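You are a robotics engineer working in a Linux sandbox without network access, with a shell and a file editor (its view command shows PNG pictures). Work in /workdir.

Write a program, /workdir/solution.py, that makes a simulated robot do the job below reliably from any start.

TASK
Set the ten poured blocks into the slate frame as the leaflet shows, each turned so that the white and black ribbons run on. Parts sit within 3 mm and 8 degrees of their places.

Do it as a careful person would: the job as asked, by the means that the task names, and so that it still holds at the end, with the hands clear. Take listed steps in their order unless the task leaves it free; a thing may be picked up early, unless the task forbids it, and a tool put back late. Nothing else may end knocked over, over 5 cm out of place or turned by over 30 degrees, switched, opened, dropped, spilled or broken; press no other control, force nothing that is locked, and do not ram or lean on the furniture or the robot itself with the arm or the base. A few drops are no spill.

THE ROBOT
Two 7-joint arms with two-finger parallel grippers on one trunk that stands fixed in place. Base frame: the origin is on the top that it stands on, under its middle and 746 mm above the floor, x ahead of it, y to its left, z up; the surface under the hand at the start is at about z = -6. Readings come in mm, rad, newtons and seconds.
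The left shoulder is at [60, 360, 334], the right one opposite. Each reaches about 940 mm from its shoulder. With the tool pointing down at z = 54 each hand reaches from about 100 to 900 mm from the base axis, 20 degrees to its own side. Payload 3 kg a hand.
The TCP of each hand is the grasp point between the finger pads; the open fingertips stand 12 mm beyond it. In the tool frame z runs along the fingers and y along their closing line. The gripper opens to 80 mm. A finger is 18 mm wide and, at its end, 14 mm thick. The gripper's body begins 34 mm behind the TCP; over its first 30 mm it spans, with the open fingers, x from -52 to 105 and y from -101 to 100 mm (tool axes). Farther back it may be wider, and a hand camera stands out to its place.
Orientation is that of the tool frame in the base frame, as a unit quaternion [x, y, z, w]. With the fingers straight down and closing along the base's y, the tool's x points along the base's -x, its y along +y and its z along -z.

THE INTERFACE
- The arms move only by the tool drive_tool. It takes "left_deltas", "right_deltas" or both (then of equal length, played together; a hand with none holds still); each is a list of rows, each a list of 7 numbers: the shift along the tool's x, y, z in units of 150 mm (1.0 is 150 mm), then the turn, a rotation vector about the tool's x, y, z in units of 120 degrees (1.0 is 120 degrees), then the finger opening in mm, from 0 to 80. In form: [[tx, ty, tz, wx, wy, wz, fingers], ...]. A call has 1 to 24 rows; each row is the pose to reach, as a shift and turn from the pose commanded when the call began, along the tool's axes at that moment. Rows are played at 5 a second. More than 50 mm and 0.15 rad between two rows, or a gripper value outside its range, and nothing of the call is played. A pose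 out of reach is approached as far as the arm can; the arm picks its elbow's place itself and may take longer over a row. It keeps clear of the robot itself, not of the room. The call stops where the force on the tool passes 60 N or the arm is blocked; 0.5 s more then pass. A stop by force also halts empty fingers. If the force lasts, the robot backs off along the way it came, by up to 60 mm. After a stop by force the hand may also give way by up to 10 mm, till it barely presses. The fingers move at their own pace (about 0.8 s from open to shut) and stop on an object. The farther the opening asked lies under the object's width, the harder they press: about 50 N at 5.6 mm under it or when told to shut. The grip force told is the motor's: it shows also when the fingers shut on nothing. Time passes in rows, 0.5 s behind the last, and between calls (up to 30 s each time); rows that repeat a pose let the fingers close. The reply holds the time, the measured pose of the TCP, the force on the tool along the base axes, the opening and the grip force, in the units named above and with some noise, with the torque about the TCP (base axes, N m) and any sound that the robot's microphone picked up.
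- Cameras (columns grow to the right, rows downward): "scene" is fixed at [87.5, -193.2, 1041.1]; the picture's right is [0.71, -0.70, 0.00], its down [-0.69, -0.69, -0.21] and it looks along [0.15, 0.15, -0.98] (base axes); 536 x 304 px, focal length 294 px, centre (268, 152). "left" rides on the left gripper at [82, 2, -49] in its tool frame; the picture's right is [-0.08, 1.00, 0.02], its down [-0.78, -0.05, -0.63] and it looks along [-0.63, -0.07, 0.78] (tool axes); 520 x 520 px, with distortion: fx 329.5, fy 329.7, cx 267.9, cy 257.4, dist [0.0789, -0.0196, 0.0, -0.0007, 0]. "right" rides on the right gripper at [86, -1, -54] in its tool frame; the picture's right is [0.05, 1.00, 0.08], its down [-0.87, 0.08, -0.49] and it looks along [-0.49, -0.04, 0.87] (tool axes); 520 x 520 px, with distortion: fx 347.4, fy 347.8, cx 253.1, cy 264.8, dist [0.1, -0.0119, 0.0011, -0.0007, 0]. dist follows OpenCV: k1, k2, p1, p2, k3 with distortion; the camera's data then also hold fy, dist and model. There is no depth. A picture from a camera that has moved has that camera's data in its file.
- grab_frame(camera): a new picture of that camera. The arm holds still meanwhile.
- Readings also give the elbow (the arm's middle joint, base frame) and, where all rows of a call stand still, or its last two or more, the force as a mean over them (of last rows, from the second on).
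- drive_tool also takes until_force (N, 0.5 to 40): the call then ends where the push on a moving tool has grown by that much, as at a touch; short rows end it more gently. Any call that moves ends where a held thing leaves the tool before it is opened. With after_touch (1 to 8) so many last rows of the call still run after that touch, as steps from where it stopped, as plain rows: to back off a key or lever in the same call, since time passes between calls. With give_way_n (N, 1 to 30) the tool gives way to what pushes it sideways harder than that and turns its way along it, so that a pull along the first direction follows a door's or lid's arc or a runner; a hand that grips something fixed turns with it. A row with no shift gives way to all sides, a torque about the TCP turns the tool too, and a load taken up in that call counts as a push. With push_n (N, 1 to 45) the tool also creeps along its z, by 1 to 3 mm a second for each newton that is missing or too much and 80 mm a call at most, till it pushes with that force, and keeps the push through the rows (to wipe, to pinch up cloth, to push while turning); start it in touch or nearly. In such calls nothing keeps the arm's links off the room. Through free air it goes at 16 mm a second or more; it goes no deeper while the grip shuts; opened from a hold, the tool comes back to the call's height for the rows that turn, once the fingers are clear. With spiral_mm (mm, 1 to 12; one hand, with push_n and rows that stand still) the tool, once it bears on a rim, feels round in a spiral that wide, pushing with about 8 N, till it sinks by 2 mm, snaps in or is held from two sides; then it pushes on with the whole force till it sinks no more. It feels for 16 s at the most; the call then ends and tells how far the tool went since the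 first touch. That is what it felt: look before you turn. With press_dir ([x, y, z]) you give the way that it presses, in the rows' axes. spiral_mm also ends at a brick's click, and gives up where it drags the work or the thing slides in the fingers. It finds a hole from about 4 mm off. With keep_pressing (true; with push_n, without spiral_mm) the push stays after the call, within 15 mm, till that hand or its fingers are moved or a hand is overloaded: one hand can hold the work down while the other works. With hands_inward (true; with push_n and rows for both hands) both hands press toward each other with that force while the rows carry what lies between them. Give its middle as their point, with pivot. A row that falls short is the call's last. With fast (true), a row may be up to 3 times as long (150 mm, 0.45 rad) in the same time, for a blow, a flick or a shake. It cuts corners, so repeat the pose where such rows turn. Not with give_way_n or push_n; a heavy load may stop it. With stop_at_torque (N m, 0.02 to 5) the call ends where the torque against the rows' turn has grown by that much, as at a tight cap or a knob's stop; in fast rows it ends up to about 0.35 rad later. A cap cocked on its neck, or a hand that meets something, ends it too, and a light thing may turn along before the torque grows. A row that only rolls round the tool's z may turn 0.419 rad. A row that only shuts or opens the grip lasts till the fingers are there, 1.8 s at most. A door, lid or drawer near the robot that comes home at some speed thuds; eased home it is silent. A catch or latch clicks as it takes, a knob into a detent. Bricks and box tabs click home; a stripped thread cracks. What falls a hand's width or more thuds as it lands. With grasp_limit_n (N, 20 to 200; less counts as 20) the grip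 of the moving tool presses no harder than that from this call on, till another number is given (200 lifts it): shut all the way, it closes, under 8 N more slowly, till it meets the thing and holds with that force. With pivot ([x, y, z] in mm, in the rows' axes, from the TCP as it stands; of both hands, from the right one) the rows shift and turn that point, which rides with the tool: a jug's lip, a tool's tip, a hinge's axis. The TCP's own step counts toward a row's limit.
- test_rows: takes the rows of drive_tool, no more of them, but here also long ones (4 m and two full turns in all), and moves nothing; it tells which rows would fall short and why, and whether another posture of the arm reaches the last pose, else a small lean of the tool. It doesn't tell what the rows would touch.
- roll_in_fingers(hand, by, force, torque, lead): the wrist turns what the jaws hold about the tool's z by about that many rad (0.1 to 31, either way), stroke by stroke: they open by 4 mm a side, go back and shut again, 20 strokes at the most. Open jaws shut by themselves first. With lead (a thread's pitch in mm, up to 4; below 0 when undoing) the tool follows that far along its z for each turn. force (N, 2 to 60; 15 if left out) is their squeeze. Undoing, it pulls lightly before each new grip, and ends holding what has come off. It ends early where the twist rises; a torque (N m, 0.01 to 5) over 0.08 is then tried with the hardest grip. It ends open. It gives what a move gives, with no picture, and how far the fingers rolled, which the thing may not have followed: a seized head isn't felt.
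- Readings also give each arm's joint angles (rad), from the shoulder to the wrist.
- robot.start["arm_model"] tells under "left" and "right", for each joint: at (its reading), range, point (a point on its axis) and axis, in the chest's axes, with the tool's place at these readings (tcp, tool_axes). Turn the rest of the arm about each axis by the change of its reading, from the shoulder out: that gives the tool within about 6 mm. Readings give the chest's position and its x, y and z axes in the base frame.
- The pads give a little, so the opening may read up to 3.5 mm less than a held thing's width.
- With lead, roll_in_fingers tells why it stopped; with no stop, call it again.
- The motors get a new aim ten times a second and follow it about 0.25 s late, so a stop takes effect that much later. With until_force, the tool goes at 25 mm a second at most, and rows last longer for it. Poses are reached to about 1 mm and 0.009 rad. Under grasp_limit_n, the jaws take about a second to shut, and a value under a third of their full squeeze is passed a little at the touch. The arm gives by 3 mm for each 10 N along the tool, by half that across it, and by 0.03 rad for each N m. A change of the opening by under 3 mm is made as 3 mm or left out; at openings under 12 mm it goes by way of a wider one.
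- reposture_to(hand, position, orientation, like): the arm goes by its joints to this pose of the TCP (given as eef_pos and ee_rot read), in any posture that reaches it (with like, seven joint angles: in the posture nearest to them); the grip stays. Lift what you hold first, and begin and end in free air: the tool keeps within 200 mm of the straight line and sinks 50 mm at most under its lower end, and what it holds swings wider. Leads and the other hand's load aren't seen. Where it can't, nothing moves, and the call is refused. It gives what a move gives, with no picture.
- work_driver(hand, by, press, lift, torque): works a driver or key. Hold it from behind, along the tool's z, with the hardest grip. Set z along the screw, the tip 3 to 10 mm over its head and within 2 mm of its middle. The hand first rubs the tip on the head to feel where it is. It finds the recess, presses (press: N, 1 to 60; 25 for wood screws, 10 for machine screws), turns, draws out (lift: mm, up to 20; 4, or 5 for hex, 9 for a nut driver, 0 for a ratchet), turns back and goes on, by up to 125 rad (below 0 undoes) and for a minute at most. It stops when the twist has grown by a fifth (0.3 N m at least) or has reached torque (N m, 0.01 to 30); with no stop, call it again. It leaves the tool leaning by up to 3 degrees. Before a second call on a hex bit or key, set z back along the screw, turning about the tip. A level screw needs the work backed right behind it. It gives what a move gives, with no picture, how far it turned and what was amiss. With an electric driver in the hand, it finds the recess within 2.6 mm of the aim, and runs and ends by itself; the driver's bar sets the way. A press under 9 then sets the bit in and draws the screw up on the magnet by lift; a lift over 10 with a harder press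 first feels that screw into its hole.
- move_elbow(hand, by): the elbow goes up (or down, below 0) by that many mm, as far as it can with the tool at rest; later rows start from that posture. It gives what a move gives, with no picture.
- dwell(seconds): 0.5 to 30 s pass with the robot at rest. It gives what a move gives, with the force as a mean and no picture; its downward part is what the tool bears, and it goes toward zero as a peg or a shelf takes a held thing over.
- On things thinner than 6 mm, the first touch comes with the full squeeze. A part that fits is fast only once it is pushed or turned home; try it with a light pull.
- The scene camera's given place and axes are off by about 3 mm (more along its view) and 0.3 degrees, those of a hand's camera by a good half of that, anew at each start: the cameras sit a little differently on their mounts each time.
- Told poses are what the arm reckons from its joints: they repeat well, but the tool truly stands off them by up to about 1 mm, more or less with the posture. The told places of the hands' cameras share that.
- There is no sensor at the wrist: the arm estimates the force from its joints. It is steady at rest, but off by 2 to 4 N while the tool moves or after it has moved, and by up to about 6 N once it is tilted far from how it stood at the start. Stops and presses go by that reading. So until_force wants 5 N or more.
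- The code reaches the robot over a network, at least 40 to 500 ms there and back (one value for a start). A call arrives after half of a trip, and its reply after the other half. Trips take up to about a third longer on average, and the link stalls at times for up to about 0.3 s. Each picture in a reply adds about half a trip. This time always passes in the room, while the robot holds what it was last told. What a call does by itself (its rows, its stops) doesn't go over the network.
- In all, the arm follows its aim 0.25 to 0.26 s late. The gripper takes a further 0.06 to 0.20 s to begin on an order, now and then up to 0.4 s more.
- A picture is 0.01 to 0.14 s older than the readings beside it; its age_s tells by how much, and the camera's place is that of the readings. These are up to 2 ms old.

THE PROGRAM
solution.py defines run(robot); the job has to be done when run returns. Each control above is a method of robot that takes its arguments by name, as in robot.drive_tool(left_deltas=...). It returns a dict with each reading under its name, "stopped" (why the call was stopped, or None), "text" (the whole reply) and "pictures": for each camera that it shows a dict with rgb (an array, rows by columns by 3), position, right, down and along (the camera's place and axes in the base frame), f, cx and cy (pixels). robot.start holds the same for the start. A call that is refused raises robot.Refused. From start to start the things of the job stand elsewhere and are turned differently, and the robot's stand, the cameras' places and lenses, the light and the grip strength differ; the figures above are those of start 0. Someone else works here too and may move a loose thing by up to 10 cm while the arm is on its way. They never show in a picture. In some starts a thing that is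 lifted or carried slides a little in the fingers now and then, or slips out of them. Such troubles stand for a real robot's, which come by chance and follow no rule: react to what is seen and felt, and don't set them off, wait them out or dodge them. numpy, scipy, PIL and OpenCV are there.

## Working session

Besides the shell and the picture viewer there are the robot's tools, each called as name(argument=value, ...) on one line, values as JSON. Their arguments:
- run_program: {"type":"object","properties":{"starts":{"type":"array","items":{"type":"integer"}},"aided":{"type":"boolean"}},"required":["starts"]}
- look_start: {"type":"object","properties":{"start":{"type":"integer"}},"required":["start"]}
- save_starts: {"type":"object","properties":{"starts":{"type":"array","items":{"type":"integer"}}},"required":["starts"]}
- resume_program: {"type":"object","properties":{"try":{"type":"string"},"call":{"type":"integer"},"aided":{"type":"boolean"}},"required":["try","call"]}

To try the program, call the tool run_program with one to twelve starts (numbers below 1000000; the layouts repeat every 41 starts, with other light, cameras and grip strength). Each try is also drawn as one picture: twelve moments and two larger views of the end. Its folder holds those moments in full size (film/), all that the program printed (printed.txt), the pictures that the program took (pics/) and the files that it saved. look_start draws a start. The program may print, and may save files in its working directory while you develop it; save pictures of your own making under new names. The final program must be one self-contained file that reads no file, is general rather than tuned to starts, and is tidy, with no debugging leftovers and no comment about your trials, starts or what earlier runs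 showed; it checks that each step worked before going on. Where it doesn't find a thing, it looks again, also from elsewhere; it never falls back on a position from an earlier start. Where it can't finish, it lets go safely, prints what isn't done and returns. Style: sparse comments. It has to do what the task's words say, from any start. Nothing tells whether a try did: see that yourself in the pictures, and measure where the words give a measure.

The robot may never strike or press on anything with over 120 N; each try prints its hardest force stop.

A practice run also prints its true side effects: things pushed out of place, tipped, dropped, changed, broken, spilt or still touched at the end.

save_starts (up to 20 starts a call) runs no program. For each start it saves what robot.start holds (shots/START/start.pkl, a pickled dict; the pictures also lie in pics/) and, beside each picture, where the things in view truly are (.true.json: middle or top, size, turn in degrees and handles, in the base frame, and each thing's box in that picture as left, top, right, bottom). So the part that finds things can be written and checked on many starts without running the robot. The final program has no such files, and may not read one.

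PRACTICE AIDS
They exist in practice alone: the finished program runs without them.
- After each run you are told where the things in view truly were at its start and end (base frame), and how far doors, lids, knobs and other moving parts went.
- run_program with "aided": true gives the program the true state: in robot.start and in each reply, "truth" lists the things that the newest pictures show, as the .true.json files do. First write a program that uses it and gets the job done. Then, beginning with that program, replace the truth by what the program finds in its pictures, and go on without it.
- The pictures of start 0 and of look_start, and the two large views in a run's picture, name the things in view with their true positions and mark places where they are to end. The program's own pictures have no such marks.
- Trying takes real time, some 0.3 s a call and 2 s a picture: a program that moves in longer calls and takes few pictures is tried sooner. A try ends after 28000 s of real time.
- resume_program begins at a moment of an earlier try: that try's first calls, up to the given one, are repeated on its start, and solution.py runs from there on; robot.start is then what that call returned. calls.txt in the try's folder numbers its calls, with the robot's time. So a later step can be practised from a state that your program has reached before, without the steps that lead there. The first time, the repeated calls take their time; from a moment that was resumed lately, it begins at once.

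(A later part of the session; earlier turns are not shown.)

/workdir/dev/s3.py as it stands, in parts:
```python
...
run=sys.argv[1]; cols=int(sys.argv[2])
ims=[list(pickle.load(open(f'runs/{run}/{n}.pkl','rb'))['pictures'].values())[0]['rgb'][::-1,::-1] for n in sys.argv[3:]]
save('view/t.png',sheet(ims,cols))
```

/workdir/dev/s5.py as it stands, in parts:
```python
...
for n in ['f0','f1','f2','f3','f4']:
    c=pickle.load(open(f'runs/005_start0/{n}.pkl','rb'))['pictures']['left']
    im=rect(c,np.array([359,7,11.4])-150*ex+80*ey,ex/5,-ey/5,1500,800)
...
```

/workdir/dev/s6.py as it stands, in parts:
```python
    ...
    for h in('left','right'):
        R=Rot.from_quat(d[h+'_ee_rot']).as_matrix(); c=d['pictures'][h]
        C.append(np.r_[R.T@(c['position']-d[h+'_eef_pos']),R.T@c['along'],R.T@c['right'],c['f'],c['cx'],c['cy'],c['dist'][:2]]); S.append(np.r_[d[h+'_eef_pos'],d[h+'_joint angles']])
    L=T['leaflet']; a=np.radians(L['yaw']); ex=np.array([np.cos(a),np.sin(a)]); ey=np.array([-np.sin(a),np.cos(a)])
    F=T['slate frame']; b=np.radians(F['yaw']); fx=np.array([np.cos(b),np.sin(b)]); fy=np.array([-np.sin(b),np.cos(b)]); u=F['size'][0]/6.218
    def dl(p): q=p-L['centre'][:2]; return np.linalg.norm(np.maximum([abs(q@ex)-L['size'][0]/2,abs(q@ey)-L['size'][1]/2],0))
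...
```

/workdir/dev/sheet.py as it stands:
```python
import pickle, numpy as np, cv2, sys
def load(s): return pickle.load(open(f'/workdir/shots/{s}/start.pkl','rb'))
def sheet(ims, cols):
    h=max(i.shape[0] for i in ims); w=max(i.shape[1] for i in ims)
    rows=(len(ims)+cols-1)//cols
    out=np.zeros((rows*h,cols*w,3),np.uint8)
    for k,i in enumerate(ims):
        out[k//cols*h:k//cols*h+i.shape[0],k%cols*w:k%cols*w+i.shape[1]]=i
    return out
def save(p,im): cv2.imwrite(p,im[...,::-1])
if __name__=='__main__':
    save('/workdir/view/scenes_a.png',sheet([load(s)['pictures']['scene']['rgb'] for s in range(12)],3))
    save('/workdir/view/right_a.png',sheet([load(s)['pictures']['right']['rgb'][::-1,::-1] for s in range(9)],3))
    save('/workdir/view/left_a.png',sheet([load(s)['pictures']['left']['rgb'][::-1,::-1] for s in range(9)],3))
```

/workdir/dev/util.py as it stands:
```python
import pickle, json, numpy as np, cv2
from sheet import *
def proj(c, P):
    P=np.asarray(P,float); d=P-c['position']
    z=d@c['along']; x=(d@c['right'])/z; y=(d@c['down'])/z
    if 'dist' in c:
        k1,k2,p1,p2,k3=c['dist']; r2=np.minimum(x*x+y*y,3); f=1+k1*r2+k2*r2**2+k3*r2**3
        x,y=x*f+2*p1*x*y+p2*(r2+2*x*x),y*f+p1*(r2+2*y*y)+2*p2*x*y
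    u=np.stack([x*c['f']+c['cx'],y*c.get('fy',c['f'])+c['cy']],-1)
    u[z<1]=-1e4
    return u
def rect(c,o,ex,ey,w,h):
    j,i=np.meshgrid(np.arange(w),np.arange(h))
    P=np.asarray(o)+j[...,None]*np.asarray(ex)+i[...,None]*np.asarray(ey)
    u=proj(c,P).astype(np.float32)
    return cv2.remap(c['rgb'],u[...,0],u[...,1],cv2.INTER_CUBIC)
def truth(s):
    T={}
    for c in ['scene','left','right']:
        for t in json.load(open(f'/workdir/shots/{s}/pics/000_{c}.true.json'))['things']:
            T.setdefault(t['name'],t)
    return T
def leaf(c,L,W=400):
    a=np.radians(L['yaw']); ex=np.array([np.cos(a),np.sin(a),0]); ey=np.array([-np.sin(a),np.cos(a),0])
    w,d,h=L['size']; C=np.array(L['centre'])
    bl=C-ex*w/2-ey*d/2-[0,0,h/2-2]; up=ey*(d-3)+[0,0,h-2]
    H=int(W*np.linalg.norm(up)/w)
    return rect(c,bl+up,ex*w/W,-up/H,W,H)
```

View /workdir/view/t.png

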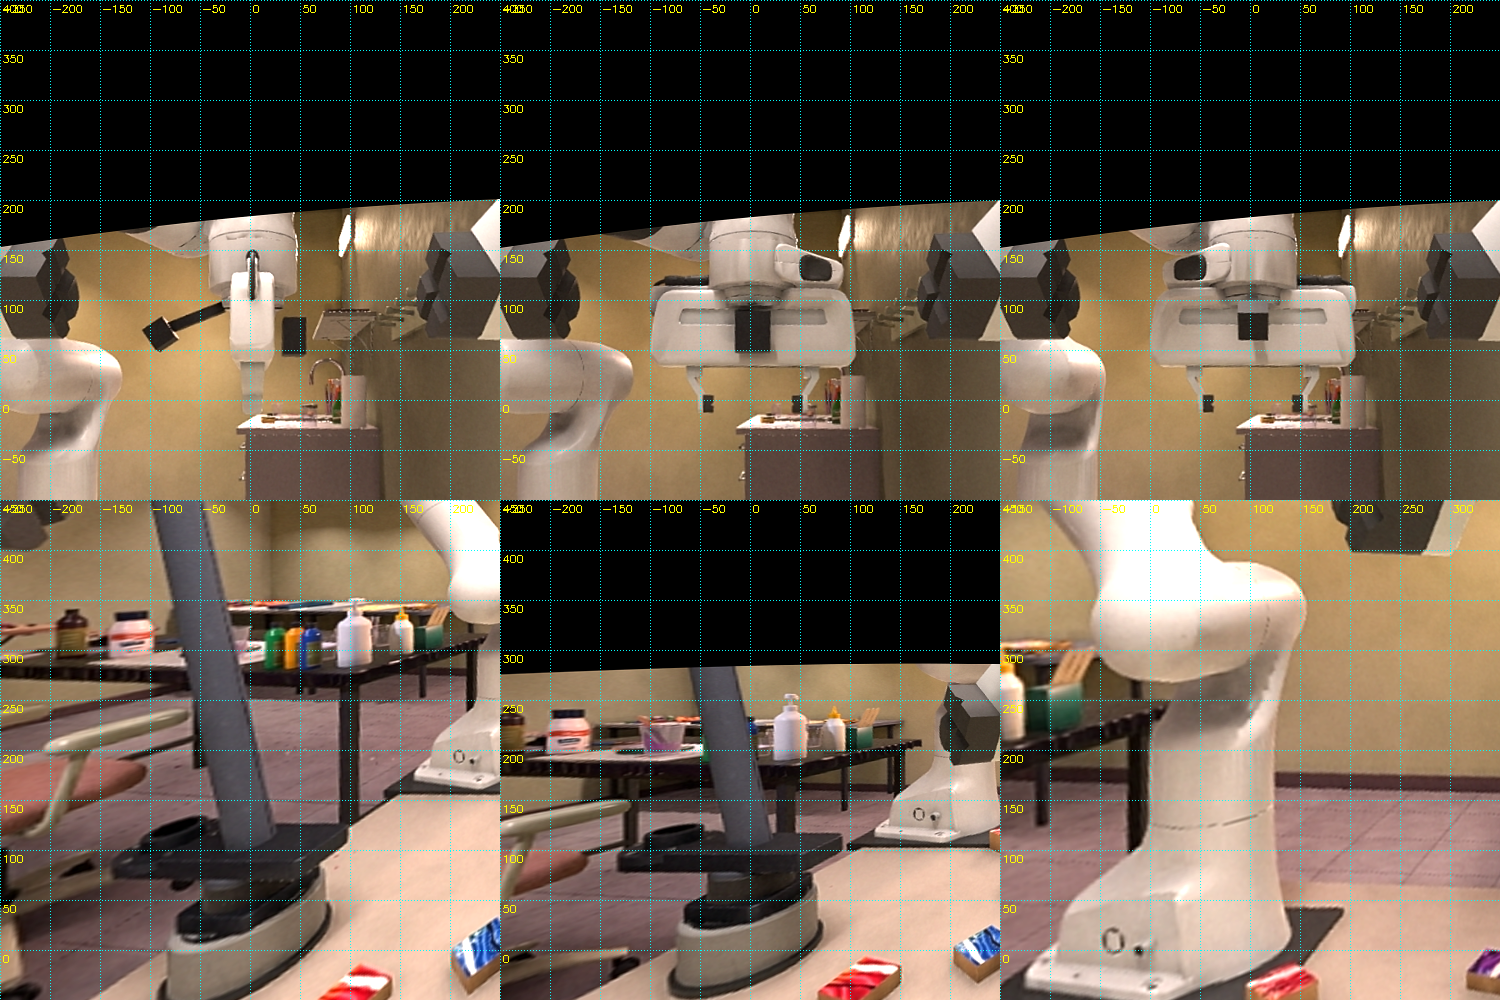

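```bash
cd /workdir; cat > dev/s7.py <<'E'
import sys; sys.path.insert(0,'dev')
from util import *
def g(n,run='006_start0',k='right'): return pickle.load(open(f'runs/{run}/{n}.pkl','rb'))['pictures'][k]
def grid(im,o,step=50):
    im=np.clip(im*1.8,0,255).astype(np.uint8)
    for k in range(0,im.shape[1],step): im[::3,k]=(0,255,255); cv2.putText(im,str(o[0]+k),(k+2,12),0,0.35,(255,255,0))
    for k in range(0,im.shape[0],step): im[k,::3]=(0,255,255); cv2.putText(im,str(o[1]-k),(2,k+12),0,0.35,(255,255,0))
    return im
V=[g('m1'),g('mast1','005_start0','left'),g('mast2','005_start0','left'),load(9)['pictures']['scene'],load(25)['pictures']['scene']]
ims=[grid(rect(v,[-150,150,z],[1,0,0],[0,-1,0],300,300),(-150,150)) for z in (0,105) for v in V]
save('view/t.png',sheet(ims,5))
E
python3 dev/s7.py
```

```text
(no output)
```

View /workdir/view/t.png

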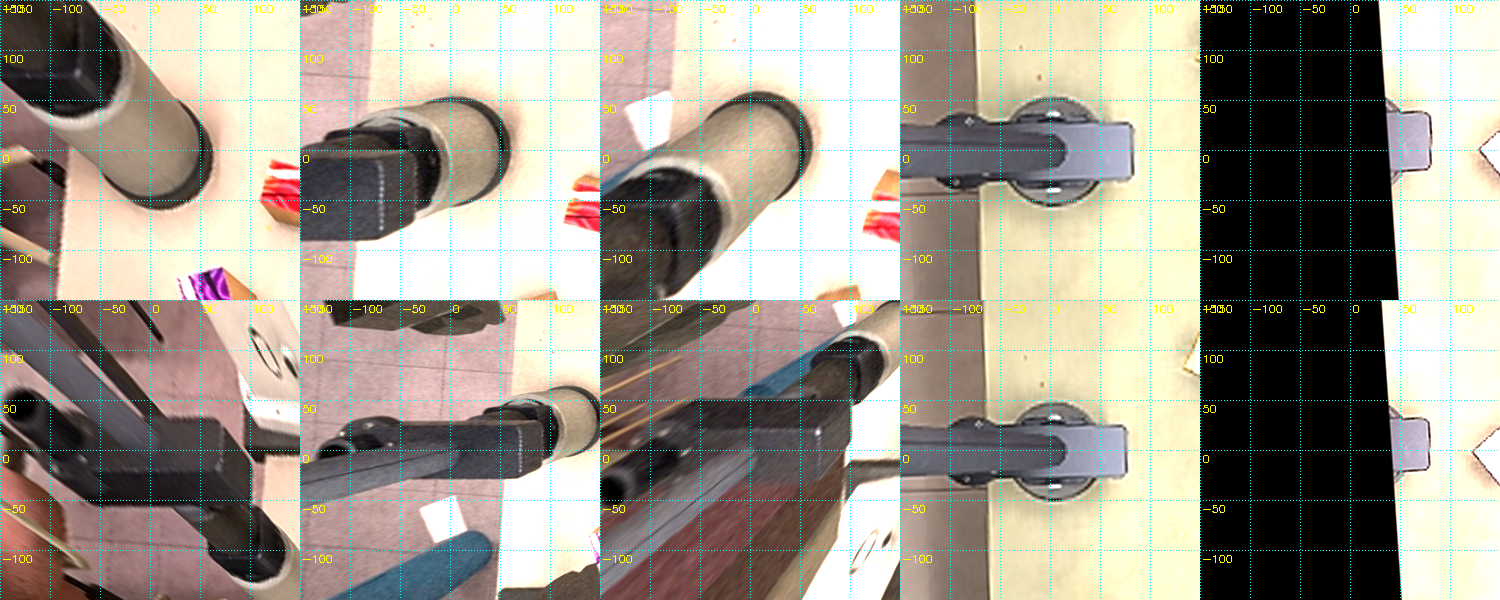

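```bash
cd /workdir; cat > dev/s8.py <<'E'
import sys; sys.path.insert(0,'dev')
from util import *
ims=[]
mx=[]
for s in range(40):
    T=truth(s);L=T['leaflet']; a=np.radians(L['yaw']); ex=np.array([np.cos(a),np.sin(a),0]); ey=np.array([-np.sin(a),np.cos(a),0])
    o=np.array([*L['centre'][:2],0])+ey*L['size'][1]/2
    d=load(s)
    mx.append((s,int(max((np.array(t['centre'])-o)@ey for n,t in T.items() if 'block' in n)),int((np.array([60,-360,0])-o)@ey),int((np.array(d['right_eef_pos'])-o)@ey),int((np.array(d['left_eef_pos'])-o)@ey)))
print(mx)
def grid(im,o,step=25,k=4):
    im=np.clip(im*1.5,0,255).astype(np.uint8)
    for j in range(0,im.shape[0],step): im[j,::6]=(0,255,255); cv2.putText(im,str(o-j*k),(2,j+10),0,0.35,(255,255,0))
    return im
for s,z in [(s,z) for s in (0,1,12,14,15,19,29,31,34,8) for z in (-5,-746)]:
    T=truth(s);L=T['leaflet']; a=np.radians(L['yaw']); ex=np.array([np.cos(a),np.sin(a),0]); ey=np.array([-np.sin(a),np.cos(a),0])
    o=np.array([*L['centre'][:2],z])+ey*L['size'][1]/2
    v=load(s)['pictures']['scene'] if s else pickle.load(open('runs/005_start0/l0.pkl','rb'))['pictures']['left']
    im=grid(rect(v,o-1200*ex+400*ey,ex*5,-ey*5,450,250),400,20,5); cv2.putText(im,f'{s} z{z}',(300,20),0,0.6,(255,0,0),2); ims.append(im)
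save('view/t.png',sheet(ims,4))
E
python3 dev/s8.py
```

```text
[(0, -247, -648, -117, -304), (1, -294, -654, -148, -129), (2, -256, -662, -106, -202), (3, -266, -698, -329, -187), (4, -228, -631, -198, -346), (5, -283, -735, -247, -203), (6, -248, -309, -208, -511), (7, -281, -268, -182, -559), (8, -296, -187, -96, -502), (9, -294, -716, -300, -206), (10, -254, -687, -71, -156), (11, -247, -255, -199, -557), (12, -187, -690, -366, -114), (13, -249, -709, -125, -175), (14, -275, -243, -238, -635), (15, -230, -208, -188, -602), (16, -223, -703, -204, -312), (17, -214, -274, -145, -527), (18, -257, -727, -182, -105), (19, -250, -613, -53, -121), (20, -286, -684, -137, -234), (21, -250, -208, -87, -638), (22, -256, -707, -249, -145), (23, -163, -717, -300, -106), (24, -217, -621, -144, -181), (25, -229, -654, -122, -330), (26, -239, -611, -131, -195), (27, -167, -709, -265, -171), (28, -246, -751, -342, -203), (29, -268, -277, -171, -642), (30, -165, -698, -209, -212), (31, -318, -227, -163, -657), (32, -282, -729, -125, -275), (33, -112, -745, -331, -167), (34, -248, -685, -110, -390), (35, -265, -687, -322, -216), (36, -231, -684, -252, -190), (37, -107, -660, -123, -132), (38, -273, -661, -224, -195), (39, -277, -672, -177, -198)]
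```

View /workdir/view/t.png

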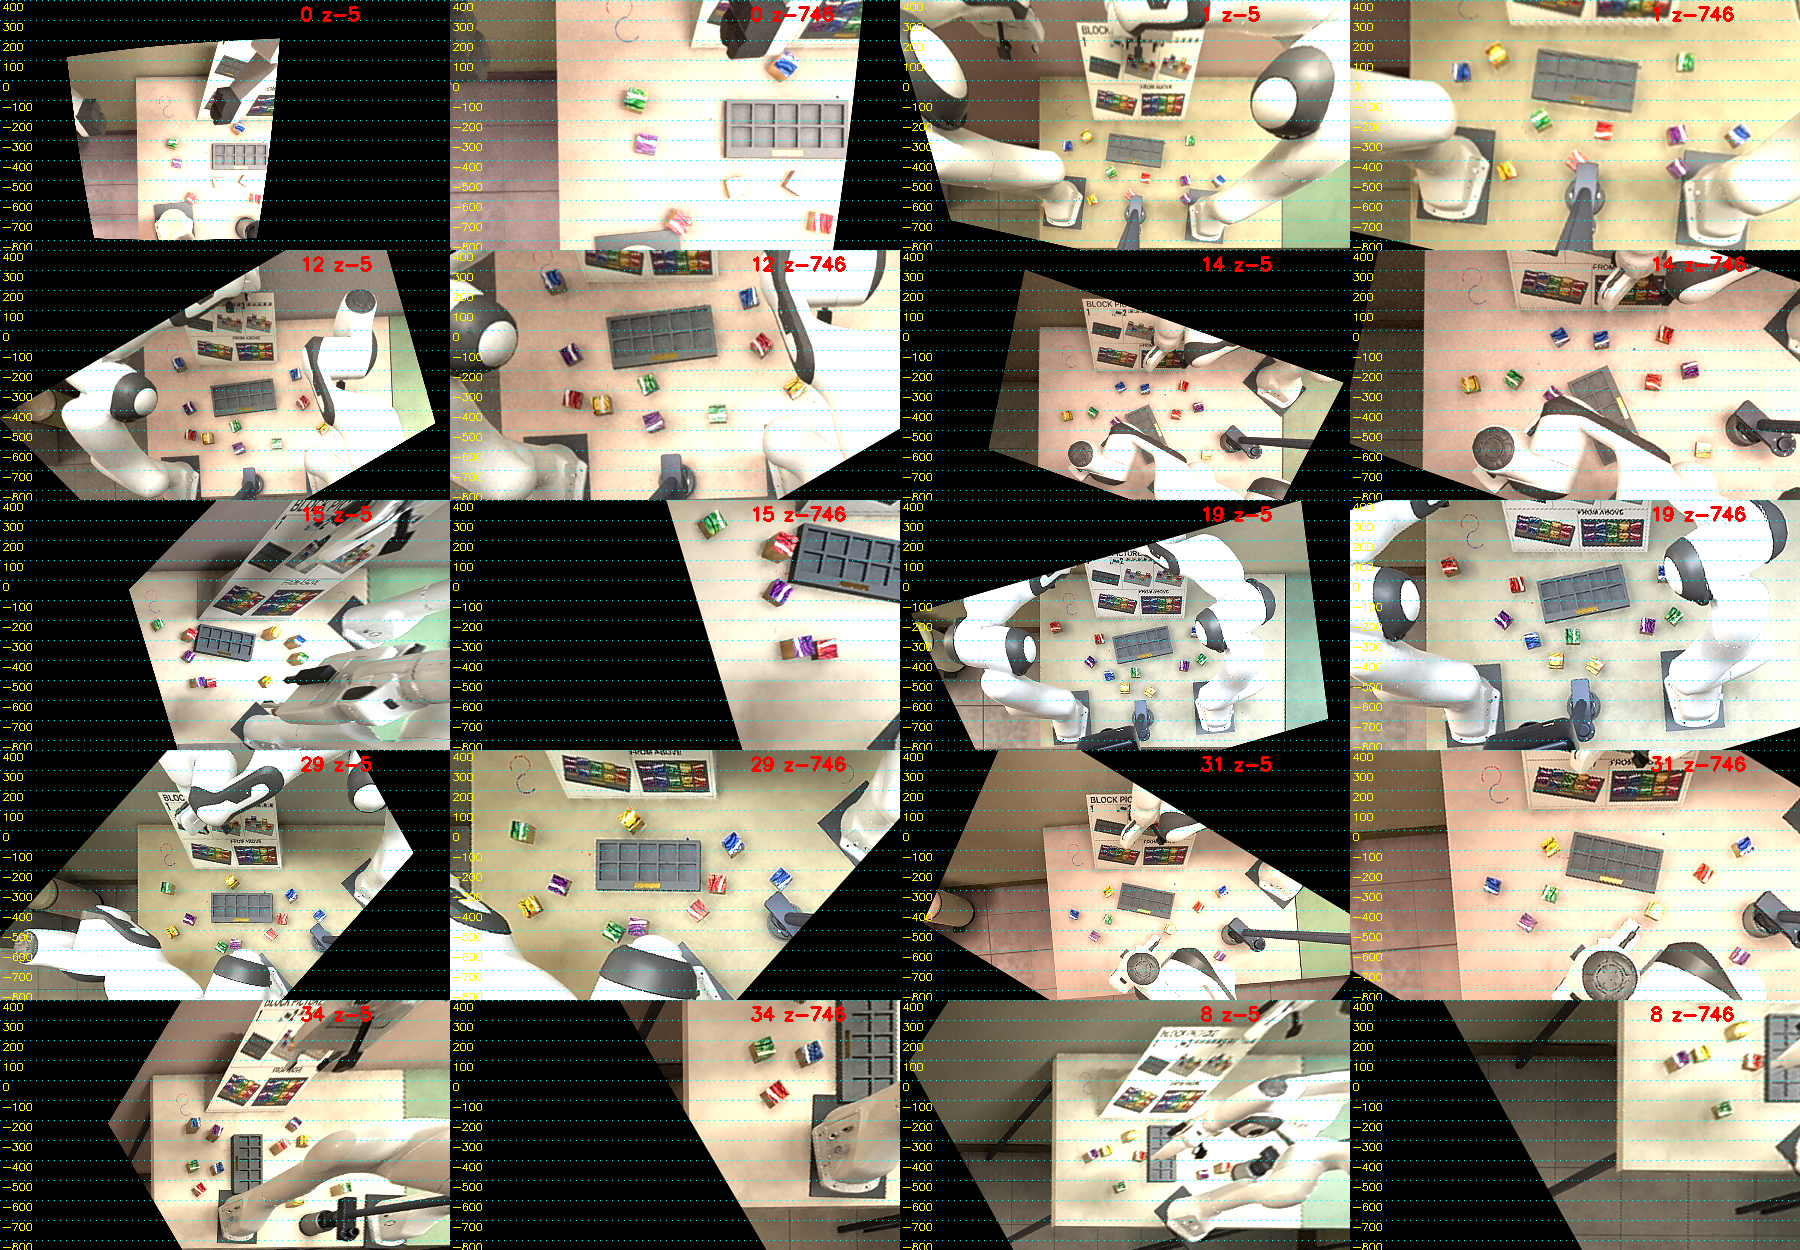

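```bash
cd /workdir; cat > dev/s7.py <<'E'
import sys; sys.path.insert(0,'dev')
from util import *
def g(n,run='006_start0',k='right'): return pickle.load(open(f'runs/{run}/{n}.pkl','rb'))['pictures'][k]
def grid(im,o,step=50):
    im=np.clip(im*1.3,0,255).astype(np.uint8)
    for k in range(0,im.shape[1],step): im[::3,k]=(0,255,255); cv2.putText(im,str(o[0]+k),(k+2,12),0,0.35,(255,255,0))
    for k in range(0,im.shape[0],step): im[k,::3]=(0,255,255); cv2.putText(im,str(o[1]-k),(2,k+12),0,0.35,(255,255,0))
    return im
ims=[grid(rect(g('l0','005_start0','left'),[-150,550,0],[1,0,0],[0,-1,0],400,400),(-150,550)),grid(rect(g('r0','005_start0'),[-150,-150,0],[1,0,0],[0,-1,0],400,400),(-150,-150)),grid(rect(load(9)['pictures']['scene'],[-150,550,0],[1,0,0],[0,-1,0],400,400),(-150,550)),grid(rect(g('mast2','005_start0','left'),[-150,550,0],[1,0,0],[0,-1,0],400,400),(-150,550))]
L=truth(0)['leaflet']
ims2=[leaf(g(n,'005_start0','left') if 0 else pickle.load(open(f'runs/004_start0/{n}.pkl','rb'))['pictures']['left'],L,800) for n in 'de']
save('view/t.png',np.vstack([sheet(ims,4),sheet(ims2,2)]))
print(np.mean([np.array(truth(s)['leaflet']['size'])/truth(s)['leaflet']['size'][0] for s in range(40)],0))
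print(np.mean([np.array(truth(s)['slate frame']['size'])/truth(s)['slate frame']['size'][0] for s in range(40)],0))
for k in('low red block','tall red block'): print(np.mean([np.array(truth(s)[k]['size'])/truth(s)['slate frame']['size'][0] for s in range(40) if k in truth(s)],0))
E
python3 dev/s7.py
```

```text
[1.         0.45841467 0.63194278]
[1.         0.48222255 0.06647207]
[0.16082307 0.16082307 0.06287054]
[0.16082307 0.16082307 0.11567627]
```

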